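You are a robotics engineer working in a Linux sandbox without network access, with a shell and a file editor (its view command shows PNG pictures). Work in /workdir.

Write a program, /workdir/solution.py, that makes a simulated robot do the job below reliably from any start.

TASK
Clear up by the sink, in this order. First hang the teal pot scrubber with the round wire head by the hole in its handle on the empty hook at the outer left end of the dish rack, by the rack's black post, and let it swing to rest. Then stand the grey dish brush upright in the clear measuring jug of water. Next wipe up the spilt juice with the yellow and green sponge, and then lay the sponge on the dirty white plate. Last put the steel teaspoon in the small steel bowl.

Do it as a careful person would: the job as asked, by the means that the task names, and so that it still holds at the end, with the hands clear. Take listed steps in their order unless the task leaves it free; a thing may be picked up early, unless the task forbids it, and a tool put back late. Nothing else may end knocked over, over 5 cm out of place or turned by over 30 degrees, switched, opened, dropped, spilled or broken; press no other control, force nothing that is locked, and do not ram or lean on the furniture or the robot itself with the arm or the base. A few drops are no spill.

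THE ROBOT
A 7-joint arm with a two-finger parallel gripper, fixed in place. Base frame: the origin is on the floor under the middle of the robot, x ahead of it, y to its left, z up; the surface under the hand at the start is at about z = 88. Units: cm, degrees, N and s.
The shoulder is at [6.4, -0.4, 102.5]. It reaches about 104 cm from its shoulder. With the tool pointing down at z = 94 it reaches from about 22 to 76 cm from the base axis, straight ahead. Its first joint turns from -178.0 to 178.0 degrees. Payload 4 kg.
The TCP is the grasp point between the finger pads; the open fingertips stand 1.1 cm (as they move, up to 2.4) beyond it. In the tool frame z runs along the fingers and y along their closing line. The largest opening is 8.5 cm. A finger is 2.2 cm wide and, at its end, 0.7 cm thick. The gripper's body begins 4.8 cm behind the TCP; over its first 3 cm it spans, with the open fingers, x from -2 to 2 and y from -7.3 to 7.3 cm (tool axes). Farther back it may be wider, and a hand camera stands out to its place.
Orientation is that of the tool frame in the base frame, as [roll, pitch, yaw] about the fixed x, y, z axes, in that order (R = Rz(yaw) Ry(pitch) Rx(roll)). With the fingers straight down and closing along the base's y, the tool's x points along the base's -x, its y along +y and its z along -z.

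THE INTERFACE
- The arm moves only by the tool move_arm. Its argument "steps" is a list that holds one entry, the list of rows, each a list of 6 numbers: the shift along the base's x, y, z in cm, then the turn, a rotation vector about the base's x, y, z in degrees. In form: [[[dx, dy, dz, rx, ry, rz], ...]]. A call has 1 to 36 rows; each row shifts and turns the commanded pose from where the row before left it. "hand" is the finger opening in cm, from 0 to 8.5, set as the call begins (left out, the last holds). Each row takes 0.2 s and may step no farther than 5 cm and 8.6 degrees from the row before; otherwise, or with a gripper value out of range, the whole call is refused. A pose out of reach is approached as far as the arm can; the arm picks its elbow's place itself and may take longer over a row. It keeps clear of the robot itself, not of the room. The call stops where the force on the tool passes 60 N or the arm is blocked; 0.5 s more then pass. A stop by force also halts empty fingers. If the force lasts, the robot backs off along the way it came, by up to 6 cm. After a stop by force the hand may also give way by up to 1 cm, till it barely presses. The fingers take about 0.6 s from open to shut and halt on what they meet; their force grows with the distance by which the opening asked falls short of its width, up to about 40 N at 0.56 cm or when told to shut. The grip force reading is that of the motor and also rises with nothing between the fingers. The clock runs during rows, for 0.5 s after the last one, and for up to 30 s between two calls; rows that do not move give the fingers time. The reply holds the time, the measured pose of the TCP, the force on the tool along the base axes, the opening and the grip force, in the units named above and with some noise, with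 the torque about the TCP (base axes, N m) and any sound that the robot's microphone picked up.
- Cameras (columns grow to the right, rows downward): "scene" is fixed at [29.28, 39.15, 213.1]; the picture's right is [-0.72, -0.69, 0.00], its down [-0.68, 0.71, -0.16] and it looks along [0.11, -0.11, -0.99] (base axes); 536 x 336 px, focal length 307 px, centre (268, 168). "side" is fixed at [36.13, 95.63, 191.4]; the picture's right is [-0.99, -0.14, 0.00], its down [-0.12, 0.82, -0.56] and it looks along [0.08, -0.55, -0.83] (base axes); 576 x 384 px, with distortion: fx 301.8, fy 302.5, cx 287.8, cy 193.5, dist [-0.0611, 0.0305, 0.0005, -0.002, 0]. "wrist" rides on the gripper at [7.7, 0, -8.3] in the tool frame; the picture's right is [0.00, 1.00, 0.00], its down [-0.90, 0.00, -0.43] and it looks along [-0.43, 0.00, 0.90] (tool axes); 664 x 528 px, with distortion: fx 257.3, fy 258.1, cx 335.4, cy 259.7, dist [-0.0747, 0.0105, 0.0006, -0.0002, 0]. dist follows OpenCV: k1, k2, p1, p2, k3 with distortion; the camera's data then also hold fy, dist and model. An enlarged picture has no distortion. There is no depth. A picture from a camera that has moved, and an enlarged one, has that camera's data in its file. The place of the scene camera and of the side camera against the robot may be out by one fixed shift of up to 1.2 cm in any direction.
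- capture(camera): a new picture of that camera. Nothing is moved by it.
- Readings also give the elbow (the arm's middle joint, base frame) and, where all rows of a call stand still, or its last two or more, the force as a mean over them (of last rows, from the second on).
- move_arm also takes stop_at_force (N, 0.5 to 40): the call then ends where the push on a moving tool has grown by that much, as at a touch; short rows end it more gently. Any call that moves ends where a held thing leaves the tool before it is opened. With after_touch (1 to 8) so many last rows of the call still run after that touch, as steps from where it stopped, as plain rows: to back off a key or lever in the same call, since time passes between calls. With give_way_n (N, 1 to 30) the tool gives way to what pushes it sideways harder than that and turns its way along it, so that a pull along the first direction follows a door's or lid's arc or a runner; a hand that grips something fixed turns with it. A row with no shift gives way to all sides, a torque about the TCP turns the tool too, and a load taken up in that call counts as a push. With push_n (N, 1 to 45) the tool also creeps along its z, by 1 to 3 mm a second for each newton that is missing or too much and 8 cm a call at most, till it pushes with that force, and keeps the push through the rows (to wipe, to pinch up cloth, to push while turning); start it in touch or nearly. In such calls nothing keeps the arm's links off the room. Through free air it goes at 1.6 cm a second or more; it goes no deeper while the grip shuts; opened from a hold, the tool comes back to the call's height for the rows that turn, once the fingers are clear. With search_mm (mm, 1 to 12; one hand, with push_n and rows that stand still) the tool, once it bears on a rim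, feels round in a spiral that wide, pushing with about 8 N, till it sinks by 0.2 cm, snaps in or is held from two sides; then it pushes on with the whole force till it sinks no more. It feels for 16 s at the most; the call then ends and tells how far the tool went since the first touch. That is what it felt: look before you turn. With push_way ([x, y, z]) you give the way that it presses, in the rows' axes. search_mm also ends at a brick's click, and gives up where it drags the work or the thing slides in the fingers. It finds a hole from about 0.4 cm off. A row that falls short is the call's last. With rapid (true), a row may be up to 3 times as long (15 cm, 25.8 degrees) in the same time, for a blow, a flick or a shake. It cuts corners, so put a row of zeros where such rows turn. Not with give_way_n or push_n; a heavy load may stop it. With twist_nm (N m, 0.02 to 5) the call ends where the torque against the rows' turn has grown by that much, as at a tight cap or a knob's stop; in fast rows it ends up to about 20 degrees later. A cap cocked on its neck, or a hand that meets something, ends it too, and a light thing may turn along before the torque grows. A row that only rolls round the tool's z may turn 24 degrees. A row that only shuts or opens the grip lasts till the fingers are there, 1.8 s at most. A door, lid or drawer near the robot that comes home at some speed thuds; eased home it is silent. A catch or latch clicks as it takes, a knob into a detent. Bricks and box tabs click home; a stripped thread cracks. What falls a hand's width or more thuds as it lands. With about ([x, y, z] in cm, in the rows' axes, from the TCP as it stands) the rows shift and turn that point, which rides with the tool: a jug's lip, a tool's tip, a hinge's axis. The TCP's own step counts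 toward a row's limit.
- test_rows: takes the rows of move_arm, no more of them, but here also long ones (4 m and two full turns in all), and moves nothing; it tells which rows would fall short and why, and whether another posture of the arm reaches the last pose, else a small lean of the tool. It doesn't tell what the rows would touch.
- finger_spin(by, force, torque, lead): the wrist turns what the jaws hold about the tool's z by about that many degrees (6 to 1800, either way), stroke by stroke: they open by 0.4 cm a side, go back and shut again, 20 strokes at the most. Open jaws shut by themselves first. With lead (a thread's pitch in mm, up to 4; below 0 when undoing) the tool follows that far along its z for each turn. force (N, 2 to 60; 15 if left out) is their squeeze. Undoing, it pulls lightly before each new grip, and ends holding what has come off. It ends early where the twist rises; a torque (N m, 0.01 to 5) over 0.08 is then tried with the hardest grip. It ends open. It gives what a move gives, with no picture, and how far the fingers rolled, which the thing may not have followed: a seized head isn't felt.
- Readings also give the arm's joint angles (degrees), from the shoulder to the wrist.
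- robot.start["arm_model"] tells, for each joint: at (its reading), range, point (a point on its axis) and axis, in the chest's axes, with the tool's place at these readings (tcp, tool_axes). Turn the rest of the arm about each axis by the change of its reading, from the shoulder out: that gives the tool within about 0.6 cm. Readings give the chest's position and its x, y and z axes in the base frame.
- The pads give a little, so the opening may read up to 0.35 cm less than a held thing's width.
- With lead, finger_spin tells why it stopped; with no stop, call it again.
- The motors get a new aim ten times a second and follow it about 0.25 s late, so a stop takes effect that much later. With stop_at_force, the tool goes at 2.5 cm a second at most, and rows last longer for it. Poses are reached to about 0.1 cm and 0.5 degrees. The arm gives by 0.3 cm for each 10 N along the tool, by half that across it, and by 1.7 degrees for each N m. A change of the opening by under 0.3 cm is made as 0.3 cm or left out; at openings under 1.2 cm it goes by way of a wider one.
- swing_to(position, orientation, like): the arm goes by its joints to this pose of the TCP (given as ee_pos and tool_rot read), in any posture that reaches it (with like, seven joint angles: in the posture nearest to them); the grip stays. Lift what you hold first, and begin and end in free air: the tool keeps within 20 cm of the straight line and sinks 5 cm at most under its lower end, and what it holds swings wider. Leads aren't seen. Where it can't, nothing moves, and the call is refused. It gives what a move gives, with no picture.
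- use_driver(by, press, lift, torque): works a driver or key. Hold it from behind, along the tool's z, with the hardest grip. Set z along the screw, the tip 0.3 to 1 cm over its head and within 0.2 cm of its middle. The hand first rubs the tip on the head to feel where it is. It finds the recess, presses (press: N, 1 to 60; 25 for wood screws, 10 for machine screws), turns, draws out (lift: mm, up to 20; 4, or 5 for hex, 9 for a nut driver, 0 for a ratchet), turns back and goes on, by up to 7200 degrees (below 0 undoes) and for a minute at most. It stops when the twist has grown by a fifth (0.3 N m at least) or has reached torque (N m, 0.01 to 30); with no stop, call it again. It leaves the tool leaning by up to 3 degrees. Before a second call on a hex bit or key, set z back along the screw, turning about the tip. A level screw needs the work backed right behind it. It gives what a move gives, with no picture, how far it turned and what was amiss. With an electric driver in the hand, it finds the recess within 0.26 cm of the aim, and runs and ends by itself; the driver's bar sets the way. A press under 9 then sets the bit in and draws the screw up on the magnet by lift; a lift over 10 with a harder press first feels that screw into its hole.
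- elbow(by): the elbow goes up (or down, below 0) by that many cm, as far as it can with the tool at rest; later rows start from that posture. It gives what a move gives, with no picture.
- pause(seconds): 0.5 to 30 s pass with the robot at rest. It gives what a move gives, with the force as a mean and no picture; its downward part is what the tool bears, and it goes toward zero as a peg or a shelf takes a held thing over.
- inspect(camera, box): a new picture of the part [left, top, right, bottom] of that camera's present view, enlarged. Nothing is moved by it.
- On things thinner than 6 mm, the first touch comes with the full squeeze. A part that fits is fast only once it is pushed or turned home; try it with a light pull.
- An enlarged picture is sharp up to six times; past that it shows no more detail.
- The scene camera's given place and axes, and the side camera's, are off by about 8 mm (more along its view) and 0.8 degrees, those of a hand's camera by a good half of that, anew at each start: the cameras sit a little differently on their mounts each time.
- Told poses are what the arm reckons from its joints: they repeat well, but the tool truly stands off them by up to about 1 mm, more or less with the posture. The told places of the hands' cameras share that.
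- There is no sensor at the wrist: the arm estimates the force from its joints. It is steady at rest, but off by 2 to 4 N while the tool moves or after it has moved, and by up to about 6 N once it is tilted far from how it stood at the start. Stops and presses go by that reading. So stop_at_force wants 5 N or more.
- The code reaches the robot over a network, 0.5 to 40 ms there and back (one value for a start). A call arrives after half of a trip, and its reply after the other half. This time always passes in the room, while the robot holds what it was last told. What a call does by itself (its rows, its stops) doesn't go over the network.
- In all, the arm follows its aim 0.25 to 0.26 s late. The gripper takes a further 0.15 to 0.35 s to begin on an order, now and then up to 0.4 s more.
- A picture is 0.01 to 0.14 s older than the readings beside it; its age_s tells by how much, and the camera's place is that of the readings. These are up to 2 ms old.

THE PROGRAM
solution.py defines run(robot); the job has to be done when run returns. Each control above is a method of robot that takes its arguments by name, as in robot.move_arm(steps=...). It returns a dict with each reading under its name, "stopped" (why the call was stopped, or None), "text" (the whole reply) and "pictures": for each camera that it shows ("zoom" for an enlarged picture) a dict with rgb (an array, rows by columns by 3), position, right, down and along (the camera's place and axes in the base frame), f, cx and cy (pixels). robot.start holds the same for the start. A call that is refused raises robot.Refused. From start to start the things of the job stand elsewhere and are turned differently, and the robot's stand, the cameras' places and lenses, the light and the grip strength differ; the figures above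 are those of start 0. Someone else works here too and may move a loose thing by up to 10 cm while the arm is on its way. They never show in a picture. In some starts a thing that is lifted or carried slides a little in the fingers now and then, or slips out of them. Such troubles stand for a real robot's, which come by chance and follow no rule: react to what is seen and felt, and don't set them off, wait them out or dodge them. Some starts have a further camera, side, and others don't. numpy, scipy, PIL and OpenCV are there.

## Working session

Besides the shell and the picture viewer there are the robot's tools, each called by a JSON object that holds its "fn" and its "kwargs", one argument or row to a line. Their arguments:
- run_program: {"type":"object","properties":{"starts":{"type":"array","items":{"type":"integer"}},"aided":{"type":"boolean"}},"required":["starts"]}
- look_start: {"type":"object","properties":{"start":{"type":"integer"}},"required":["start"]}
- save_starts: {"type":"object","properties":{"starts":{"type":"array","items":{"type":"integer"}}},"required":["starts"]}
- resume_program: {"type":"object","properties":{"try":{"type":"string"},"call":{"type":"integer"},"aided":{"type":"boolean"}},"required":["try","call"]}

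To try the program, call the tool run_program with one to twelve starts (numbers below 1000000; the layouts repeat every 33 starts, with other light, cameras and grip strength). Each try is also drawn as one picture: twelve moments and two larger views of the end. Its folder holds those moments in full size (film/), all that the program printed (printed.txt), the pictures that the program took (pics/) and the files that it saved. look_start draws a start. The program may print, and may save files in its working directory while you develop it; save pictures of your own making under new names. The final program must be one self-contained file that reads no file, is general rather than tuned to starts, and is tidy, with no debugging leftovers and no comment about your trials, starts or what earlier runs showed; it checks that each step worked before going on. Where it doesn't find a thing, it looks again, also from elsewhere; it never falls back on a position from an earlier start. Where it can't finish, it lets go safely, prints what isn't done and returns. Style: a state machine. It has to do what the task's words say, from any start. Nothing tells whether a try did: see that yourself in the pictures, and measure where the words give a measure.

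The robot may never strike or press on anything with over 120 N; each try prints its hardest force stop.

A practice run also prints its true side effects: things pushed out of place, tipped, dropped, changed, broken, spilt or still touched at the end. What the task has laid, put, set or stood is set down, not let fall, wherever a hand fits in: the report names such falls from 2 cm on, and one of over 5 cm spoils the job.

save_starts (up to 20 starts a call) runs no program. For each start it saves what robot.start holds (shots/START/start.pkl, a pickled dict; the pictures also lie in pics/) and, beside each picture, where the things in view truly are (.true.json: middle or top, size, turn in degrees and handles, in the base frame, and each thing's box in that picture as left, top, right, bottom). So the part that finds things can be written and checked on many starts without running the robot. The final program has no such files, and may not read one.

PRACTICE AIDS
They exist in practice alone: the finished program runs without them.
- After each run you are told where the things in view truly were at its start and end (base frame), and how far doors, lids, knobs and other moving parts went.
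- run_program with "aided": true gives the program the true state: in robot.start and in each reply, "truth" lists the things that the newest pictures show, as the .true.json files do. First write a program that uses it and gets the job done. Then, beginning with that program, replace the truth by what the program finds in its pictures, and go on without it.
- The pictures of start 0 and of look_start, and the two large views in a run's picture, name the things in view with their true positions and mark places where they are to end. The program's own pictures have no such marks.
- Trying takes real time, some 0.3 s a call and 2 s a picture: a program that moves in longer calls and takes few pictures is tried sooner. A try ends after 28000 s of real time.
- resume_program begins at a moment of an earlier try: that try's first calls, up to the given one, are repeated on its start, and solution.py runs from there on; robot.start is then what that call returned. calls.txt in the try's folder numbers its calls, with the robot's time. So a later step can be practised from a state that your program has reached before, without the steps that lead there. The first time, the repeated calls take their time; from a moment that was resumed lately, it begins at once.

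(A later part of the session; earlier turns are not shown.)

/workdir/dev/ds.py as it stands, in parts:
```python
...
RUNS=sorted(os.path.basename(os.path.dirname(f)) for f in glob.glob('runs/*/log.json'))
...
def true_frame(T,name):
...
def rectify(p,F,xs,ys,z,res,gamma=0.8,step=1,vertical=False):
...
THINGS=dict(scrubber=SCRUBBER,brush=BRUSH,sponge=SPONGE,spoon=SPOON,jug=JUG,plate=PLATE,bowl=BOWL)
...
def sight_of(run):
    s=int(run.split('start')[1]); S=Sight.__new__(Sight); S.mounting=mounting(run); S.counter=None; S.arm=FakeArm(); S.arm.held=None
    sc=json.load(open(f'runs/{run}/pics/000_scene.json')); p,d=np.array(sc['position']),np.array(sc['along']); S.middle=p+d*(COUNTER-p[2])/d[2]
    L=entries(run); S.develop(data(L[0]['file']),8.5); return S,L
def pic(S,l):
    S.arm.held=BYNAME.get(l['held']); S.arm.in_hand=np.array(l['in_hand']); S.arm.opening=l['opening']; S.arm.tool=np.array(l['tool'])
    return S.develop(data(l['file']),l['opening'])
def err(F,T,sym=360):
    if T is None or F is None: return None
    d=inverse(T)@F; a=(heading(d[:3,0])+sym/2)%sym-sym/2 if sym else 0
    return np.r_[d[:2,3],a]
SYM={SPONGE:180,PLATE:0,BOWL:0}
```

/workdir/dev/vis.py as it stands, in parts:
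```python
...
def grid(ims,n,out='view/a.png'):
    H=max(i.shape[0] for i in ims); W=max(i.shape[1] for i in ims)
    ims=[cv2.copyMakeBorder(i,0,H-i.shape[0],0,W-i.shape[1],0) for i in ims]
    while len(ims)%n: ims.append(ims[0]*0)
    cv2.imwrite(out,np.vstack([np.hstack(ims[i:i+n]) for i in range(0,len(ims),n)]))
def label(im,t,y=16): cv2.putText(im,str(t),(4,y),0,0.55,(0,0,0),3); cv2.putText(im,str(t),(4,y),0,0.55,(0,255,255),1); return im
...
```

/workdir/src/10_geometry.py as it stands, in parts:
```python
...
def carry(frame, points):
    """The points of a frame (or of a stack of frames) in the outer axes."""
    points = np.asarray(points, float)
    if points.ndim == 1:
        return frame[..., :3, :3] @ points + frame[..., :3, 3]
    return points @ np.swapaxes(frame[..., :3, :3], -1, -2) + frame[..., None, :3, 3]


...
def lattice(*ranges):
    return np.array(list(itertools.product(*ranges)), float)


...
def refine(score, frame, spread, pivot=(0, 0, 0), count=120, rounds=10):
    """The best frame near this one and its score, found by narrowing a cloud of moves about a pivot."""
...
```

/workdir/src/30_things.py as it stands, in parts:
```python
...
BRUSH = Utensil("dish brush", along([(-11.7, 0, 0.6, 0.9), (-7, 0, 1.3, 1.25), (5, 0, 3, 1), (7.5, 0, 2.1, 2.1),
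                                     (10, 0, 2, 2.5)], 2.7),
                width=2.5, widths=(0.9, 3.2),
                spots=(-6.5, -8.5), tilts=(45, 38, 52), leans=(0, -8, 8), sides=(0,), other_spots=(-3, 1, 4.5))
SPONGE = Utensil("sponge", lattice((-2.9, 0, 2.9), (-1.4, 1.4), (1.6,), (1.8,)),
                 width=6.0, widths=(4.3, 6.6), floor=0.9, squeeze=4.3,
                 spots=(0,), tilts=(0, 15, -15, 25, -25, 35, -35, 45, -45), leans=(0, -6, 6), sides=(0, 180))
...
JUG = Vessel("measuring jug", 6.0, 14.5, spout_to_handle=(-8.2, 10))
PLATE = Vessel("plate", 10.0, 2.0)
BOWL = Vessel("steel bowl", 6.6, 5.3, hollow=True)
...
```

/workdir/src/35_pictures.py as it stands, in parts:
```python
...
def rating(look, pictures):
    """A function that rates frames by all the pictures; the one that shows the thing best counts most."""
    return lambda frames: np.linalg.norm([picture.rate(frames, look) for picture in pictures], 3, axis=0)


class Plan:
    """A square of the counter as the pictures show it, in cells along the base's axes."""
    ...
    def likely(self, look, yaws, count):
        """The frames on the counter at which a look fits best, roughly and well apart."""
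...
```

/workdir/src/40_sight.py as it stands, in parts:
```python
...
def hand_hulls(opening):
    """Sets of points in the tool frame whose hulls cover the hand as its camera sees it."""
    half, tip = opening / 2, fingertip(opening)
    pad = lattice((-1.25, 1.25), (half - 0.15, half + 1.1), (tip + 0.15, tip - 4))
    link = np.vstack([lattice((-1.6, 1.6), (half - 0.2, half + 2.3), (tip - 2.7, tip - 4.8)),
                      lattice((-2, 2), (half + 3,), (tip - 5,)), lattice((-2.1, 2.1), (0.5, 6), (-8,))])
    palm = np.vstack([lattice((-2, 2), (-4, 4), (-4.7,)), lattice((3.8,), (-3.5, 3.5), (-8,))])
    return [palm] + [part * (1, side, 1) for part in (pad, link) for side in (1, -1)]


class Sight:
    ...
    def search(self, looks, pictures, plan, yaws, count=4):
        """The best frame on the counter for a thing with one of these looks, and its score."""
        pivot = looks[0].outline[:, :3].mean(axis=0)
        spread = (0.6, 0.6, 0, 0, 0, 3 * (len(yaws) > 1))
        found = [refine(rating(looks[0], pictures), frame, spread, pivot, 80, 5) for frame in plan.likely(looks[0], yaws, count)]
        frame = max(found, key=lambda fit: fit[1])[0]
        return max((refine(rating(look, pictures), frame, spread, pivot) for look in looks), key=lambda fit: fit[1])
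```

View /workdir/view/a.png

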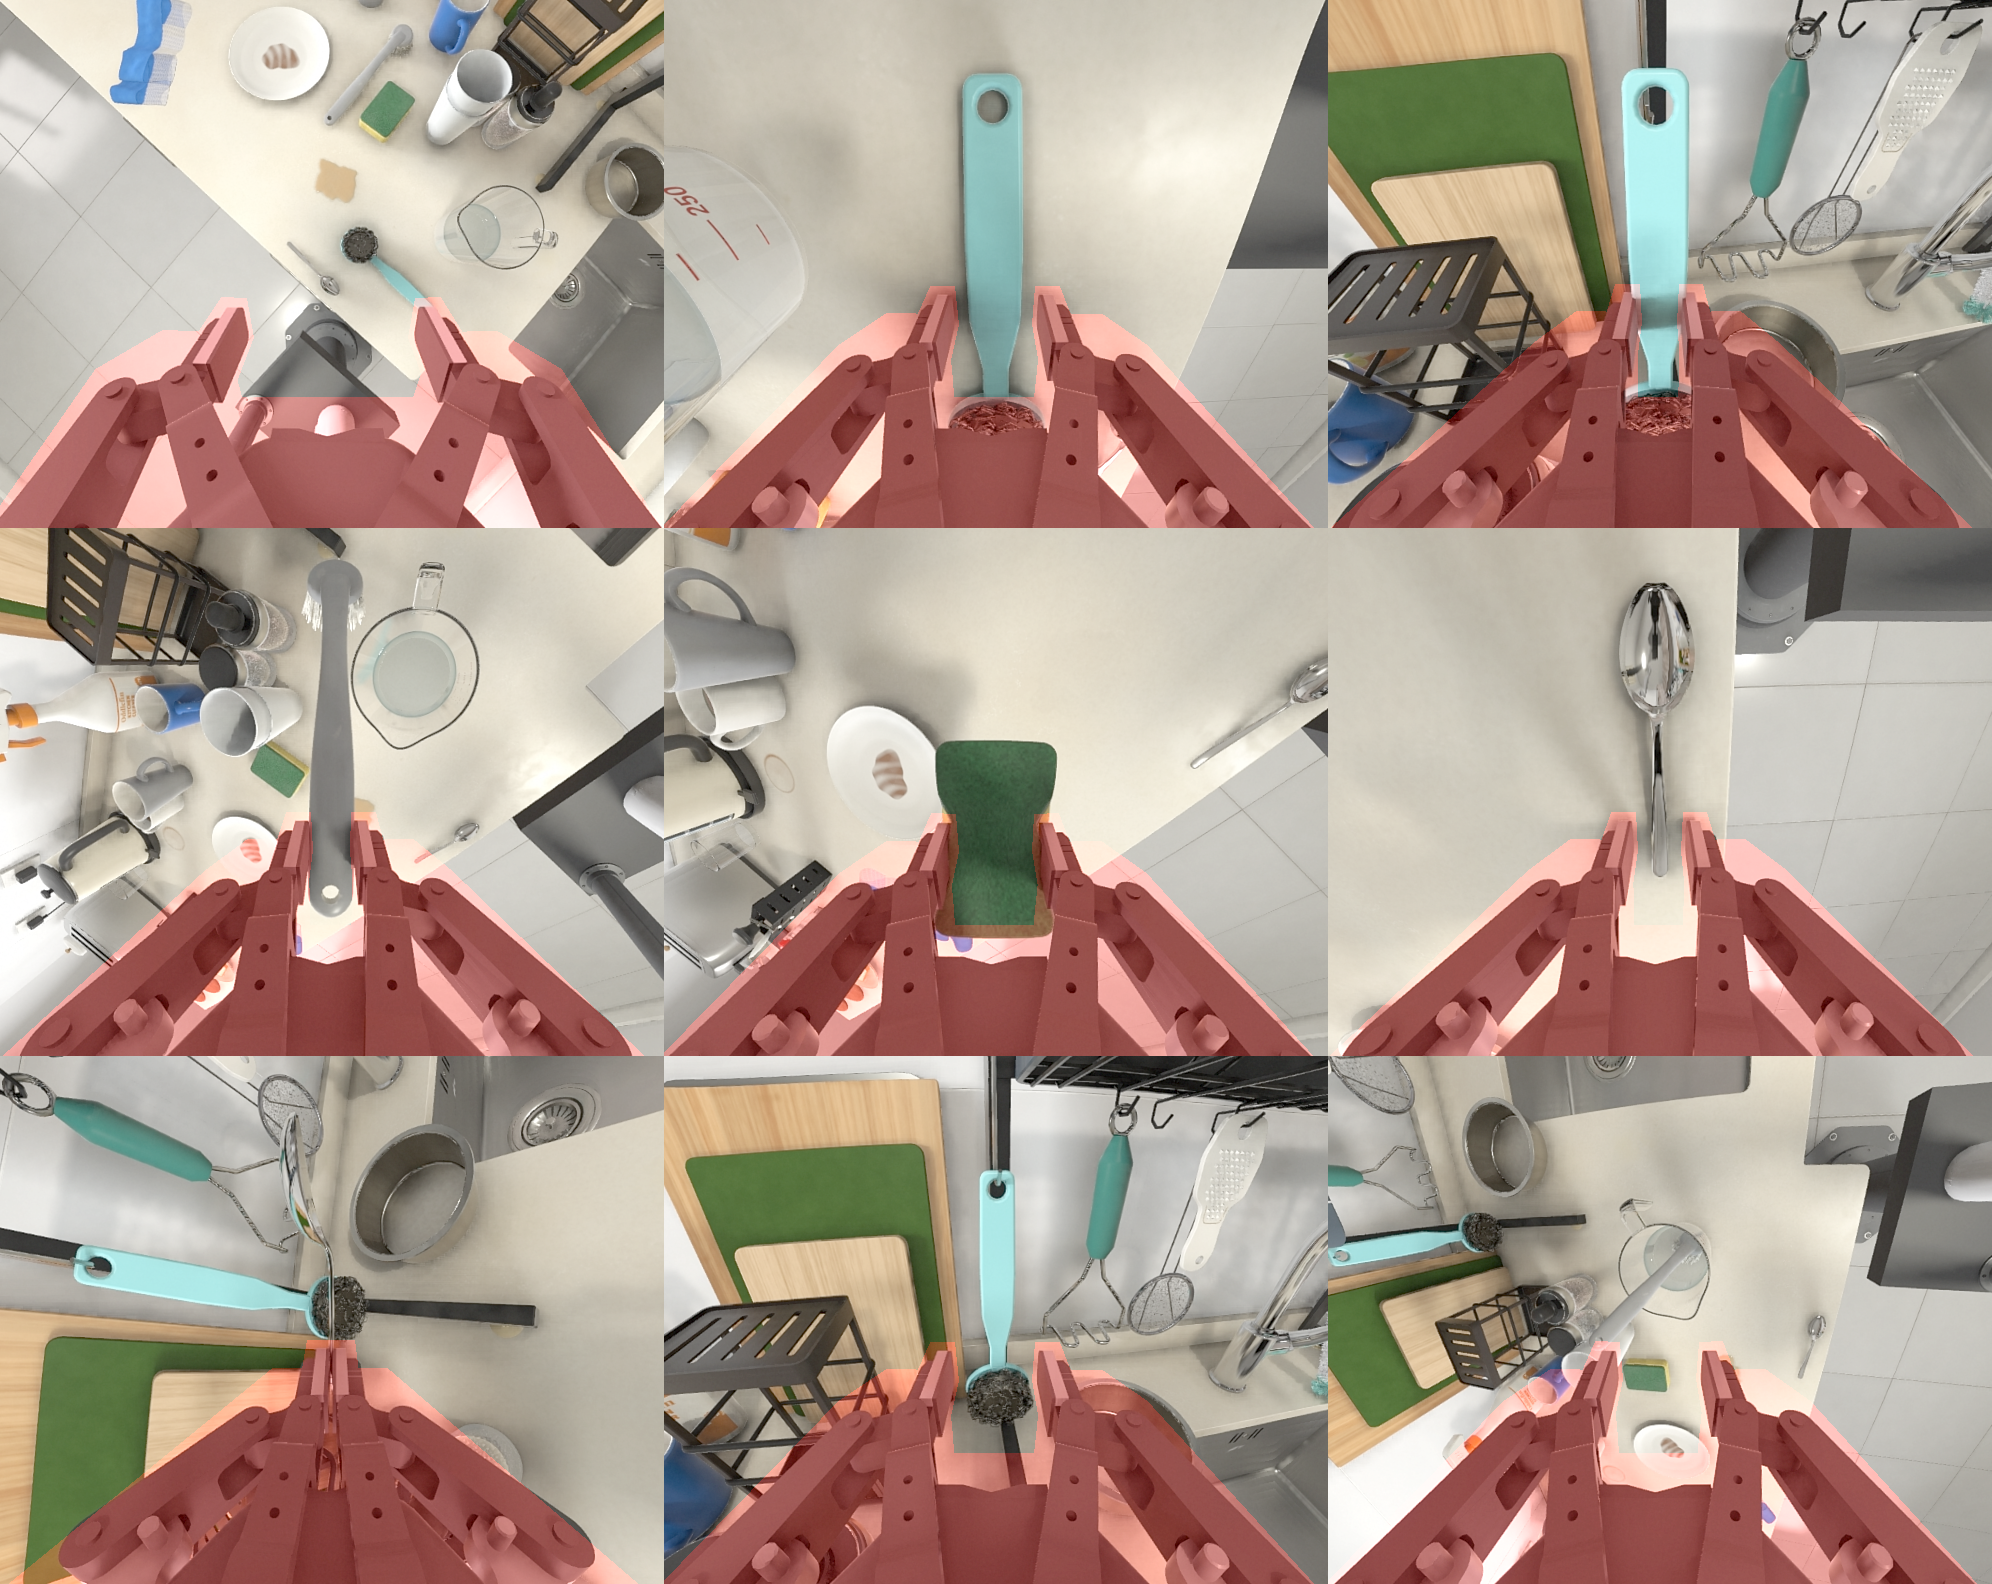

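```bash
cd /workdir && python - <<'E'
s=open('src/40_sight.py').read()
s=s.replace("(half - 0.2, half + 2.3), (tip - 2.7, tip - 4.8)","(half, half + 2), (tip - 3.3, tip - 4.8)").replace("lattice((-2, 2), (half + 3,), (tip - 5,)), lattice((-2.1, 2.1), (0.5, 6), (-8,))","lattice((-2, 2), (half + 3,), (tip - 5.3,)), lattice((-2.1, 2.1), (1, 6), (-8,))").replace("lattice((-2, 2), (-4, 4), (-4.7,))","lattice((-2, 2), (-4, 4), (-5.2,))")
open('src/40_sight.py','w').write(s)
E
cd dev; cat > t5.py <<'E'
from ds import *
names=sys.argv[1].split(',')
for run in RUNS:
    S,L=sight_of(run); P=[pic(S,l) for l in L[:3]]; out=f'{run[9:]:>3}'
    T=L[5]['known']
    for n in names:
        t0=time.time(); plan=Plan(P,S.middle,60)
        th=THINGS.get(n); looks=LOOKS[th] if th else (RACK_LOOK,)
        yaws={SPONGE:range(0,180,10),PLATE:[0],BOWL:[0],JUG:range(0,360,15)}.get(th,range(0,360,6))
        F,sc=S.search(looks,P,plan,yaws)
        TF=true_frame(L[2]['known'],th.name if th else 'rack')
        if TF is None: TF=true_frame(T,th.name if th else 'rack')
        # best false
        others=[f for f in plan.likely(looks[0],yaws,14) if np.linalg.norm(carry(f,looks[0].outline[:,:3].mean(0))-carry(F,looks[0].outline[:,:3].mean(0)))>10][:4]
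        fs=max([refine(rating(looks[0],P),f,(.6,.6,0,0,0,3),looks[0].outline[:,:3].mean(0),80,6)[1] for f in others]+[0])
        out+=f' | {n} {sc:.2f}/{fs:.2f} {err(F,TF,SYM.get(th,360))}'
    print(out,round(time.time()-t0,1),flush=True)
E
(python t5.py scrubber,brush,sponge,spoon > /tmp/a.txt 2>&1 &  python t5.py jug,plate,bowl,rack > /tmp/b.txt 2>&1; wait); cat /tmp/a.txt /tmp/b.txt
```

```text
  0 | scrubber 0.86/0.00 [ 0.06  0.17 -0.22] | brush 0.55/0.22 [-0.45 -0.05  0.89] | sponge 1.11/0.00 [ 0.22 -0.05  0.14] | spoon 0.79/0.61 [-0.12 -0.14  1.32] 0.5
  4 | scrubber 0.80/0.49 [-0.22 -0.17 -0.37] | brush 0.82/0.43 [-0.69 -0.88 -0.82] | sponge 1.27/0.15 [ 0.2   0.54 -0.97] | spoon 0.90/0.60 [-30.6   35.94  19.78] 0.5
  6 | scrubber 1.02/0.06 [-0.24  0.11 -0.54] | brush 0.74/0.25 [-0.43  0.08  0.91] | sponge 1.04/0.17 [0.09 0.06 0.57] | spoon 0.81/0.69 [-0.16 -0.04  0.21] 0.5
 11 | scrubber 0.96/0.00 [-0.1  -0.38 -0.11] | brush 0.62/0.24 [ 0.53  0.26 -0.95] | sponge 0.98/0.12 [-0.51  0.19  0.32] | spoon 0.63/0.61 [ 18.15   8.48 -10.28] 0.5
 15 | scrubber 1.08/0.51 [ 0.19 -0.1   0.08] | brush 0.63/0.33 [0.51 1.92 2.77] | sponge 1.25/0.00 [ 0.1  -0.26 -0.34] | spoon 0.83/0.78 [-0.03 -0.28  0.17] 0.5
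 18 | scrubber 1.05/0.56 [-0.42  0.02 -0.53] | brush 0.53/0.17 [-0.09 -0.29 -0.86] | sponge 1.22/0.11 [-0.08  0.3  -0.18] | spoon 0.74/0.44 [ 23.54  15.67 -17.51] 0.5
 19 | scrubber 0.96/0.47 [-0.16  0.17 -0.32] | brush 0.80/0.51 [ 2.03 -1.32 -5.04] | sponge 1.24/0.00 [-0.   -0.31  0.12] | spoon 0.65/0.82 [-0.06 -0.14  1.27] 0.5
  2 | scrubber 1.05/0.62 [-0.33  0.11 -0.39] | brush 0.60/0.36 [-0.27  0.09 -0.36] | sponge 1.10/0.00 [ 0.17  0.01 -0.02] | spoon 0.85/0.86 [ 7.8  14.01 -2.73] 0.5
 20 | scrubber 1.03/0.00 [-0.09  0.12 -0.57] | brush 0.66/0.27 [ 0.03 -0.08 -1.  ] | sponge 1.14/0.00 [-0.2   0.19 -0.54] | spoon 0.92/0.88 [53.9  66.6  -1.91] 0.5
 24 | scrubber 0.96/0.32 [ 0.16 -0.25  0.18] | brush 0.83/0.60 [ 1.63 -1.16 -9.47] | sponge 1.16/0.00 [-0.38 -0.4  -0.11] | spoon 0.91/0.83 [ 21.34  32.03 -62.86] 0.5
 26 | scrubber 0.90/0.00 [ 0.32 -0.28  0.58] | brush 0.73/0.23 [-1.42  0.19  0.86] | sponge 0.90/0.14 [ 0.1  -0.17 -0.86] | spoon 0.76/0.69 [ 21.66 -42.98 162.53] 0.5
 29 | scrubber 0.85/0.55 [-0.38 -0.1  -0.42] | brush 0.79/0.19 [ 1.15 -1.34  1.5 ] | sponge 1.15/0.00 [-0.26  0.24  0.41] | spoon 0.64/0.52 [ 18.77 -43.9  124.03] 0.5
 31 | scrubber 0.88/0.40 [ 0.33  0.28 -0.  ] | brush 0.69/0.22 [0.12 0.32 1.69] | sponge 0.96/0.10 [ 0.09 -0.48  0.05] | spoon 0.76/0.74 [ 0.12  0.42 -0.02] 0.5
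  7 | scrubber 1.04/0.00 [-0.23  0.03 -0.63] | brush 0.82/0.22 [-0.29 -0.29  1.63] | sponge 1.09/0.09 [ 0.2  -0.03 -0.86] | spoon 0.71/0.62 [-0.18 -0.06  0.94] 0.5
  9 | scrubber 1.14/0.72 [-0.28 -0.2  -0.29] | brush 0.66/0.23 [ 0.29 -0.06 -0.71] | sponge 1.14/0.00 [-0.27  0.31 -0.22] | spoon 0.71/0.60 [ 26.2   -4.06 -27.81] 0.5
  0 | jug 0.50/0.33 [-12.18  12.28  38.18] | plate 0.97/0.25 [-0.26 -0.26  0.  ] | bowl 0.54/0.25 [-0.59  0.04  0.  ] | rack 0.74/0.74 [-27.37 -16.29 -89.81] 0.5
  4 | jug 0.52/0.47 [ 17.22 -32.58 130.83] | plate 0.69/0.37 [-0.57  0.15  0.  ] | bowl 0.76/0.50 [0.52 0.12 0.  ] | rack 0.84/0.76 [-1.48 -0.67 -0.04] 0.5
  6 | jug 0.50/0.37 [ 33.7  -34.06  20.82] | plate 0.86/0.29 [-0.02 -0.03  0.  ] | bowl 0.65/0.32 [ 0.16 -0.13  0.  ] | rack 0.62/0.62 [ 0.92 -0.24 -0.  ] 0.5
 11 | jug 0.91/0.53 [ 0.24 -0.05 -2.54] | plate 0.72/0.26 [-0.78 -0.35  0.  ] | bowl 0.57/0.24 [-0.16  0.99  0.  ] | rack 0.64/0.61 [-27.12 -16.03 -90.05] 0.5
 15 | jug 1.06/0.54 [-0.16 -0.51  0.1 ] | plate 0.85/0.32 [-0.24  0.34  0.  ] | bowl 0.63/0.38 [-0.4  -0.15  0.  ] | rack 0.86/0.81 [-27.15 -16.24 -89.55] 0.5
 18 | jug 1.02/0.56 [-0.15  0.36 -0.23] | plate 0.73/0.28 [0.36 0.05 0.  ] | bowl 0.61/0.26 [0.37 0.11 0.  ] | rack 0.84/0.69 [-1.74 -0.45 -0.96] 0.5
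 19 | jug 1.02/0.51 [-0.17  0.29  0.75] | plate 0.95/0.28 [ 0.1  -0.45  0.  ] | bowl 0.67/0.38 [-0.54 -0.25  0.  ] | rack 0.90/0.75 [-0.43  0.45  0.12] 0.5
  2 | jug 0.44/1.02 [  7.8  -30.36   0.03] | plate 0.91/0.37 [-0.03 -0.27  0.  ] | bowl 0.63/0.31 [-0.03 -0.36  0.  ] | rack 0.77/0.61 [-1.94 -0.15 -0.18] 0.5
 20 | jug 0.98/0.50 [-0.12 -0.21  0.97] | plate 1.04/0.30 [-0.04  0.42  0.  ] | bowl 0.69/0.29 [ 0.06 -0.31  0.  ] | rack 0.89/0.72 [-0.29  0.07 -0.42] 0.5
 24 | jug 0.87/0.54 [-0.07  0.13 -0.05] | plate 0.89/0.28 [0.39 0.56 0.  ] | bowl 0.63/0.25 [-0.25 -0.09  0.  ] | rack 0.75/0.72 [-27.09 -16.54 -89.81] 0.5
 26 | jug 0.90/0.39 [-0.39 -0.13 -0.18] | plate 0.90/0.36 [-0.66  0.1   0.  ] | bowl 0.53/0.42 [-0.54 -0.8   0.  ] | rack 0.81/0.74 [-0.05  0.21 -0.25] 0.5
 29 | jug 0.61/0.47 [  1.82  14.17 -11.73] | plate 0.72/0.33 [-0.06 -0.27  0.  ] | bowl 0.63/0.28 [0.25 0.77 0.  ] | rack 0.72/0.54 [-27.12 -16.47 -90.07] 0.5
 31 | jug 0.33/0.43 [-34.12 -33.04 -70.07] | plate 0.78/0.23 [ 0.55 -0.16  0.  ] | bowl 0.60/0.23 [-0.59 -0.75  0.  ] | rack 0.55/0.46 [ 8.2   0.75 -0.32] 0.5
  7 | jug 0.99/0.50 [-0.16 -0.13  0.45] | plate 0.94/0.27 [-0.03  0.16  0.  ] | bowl 0.65/0.30 [0.28 0.06 0.  ] | rack 0.86/0.73 [ 0.73  0.22 -0.02] 0.5
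  9 | jug 0.48/0.98 [ 18.86 -25.69  81.76] | plate 0.88/0.41 [ 0.26 -0.31  0.  ] | bowl 0.63/0.32 [-0.08 -0.02  0.  ] | rack 0.77/0.71 [-1.59 -0.36 -0.74] 0.6
```

```bash
cd /workdir/dev; cat > t6.py <<'E'
from ds import *
ims=[]
for run in RUNS:
    S,L=sight_of(run); P=[pic(S,l) for l in L[:3]]; T=L[2]['known']; TF=true_frame(T,'dish brush')
    ls=[l for l in L if l['stack'][:2]==['find','pick'] and l['step'].startswith('stand')]
    sc=[refine(rating(k,P),TF,(.6,.6,0,0,0,3))[1] for k in LOOKS[BRUSH]]
    print(run,T['dish brush']['tilt'] if 'tilt' in T['dish brush'] else None,T['dish brush']['centre'][2],np.array(sc))
    ims.append(label(rectify(P[0],TF,(-15,15),(-6,6),([-12,10],[.7,3]),0.08,step=50),run[9:]))
grid(ims,4)
E
python t6.py
```

```text
017_start0 0 90.0 [0.55 0.54 0.52 0.47]
017_start4 0 90.0 [0.82 0.77 0.79 0.75]
017_start6 0 90.0 [0.74 0.66 0.64 0.68]
018_start11 0 90.0 [0.62 0.59 0.59 0.56]
018_start15 0 90.0 [0.63 0.64 0.6  0.6 ]
018_start18 0 90.0 [0.53 0.51 0.49 0.47]
018_start19 0 90.0 [0.8  0.78 0.77 0.78]
018_start2 0 90.0 [0.6  0.56 0.56 0.54]
018_start20 0 90.0 [0.66 0.61 0.62 0.59]
018_start24 0 90.0 [0.75 0.77 0.75 0.8 ]
018_start26 0 90.0 [0.73 0.71 0.67 0.65]
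018_start29 0 90.0 [0.73 0.79 0.71 0.79]
018_start31 0 90.0 [0.68 0.62 0.69 0.59]
018_start7 0 90.0 [0.82 0.74 0.74 0.71]
018_start9 0 90.0 [0.66 0.6  0.6  0.57]
```

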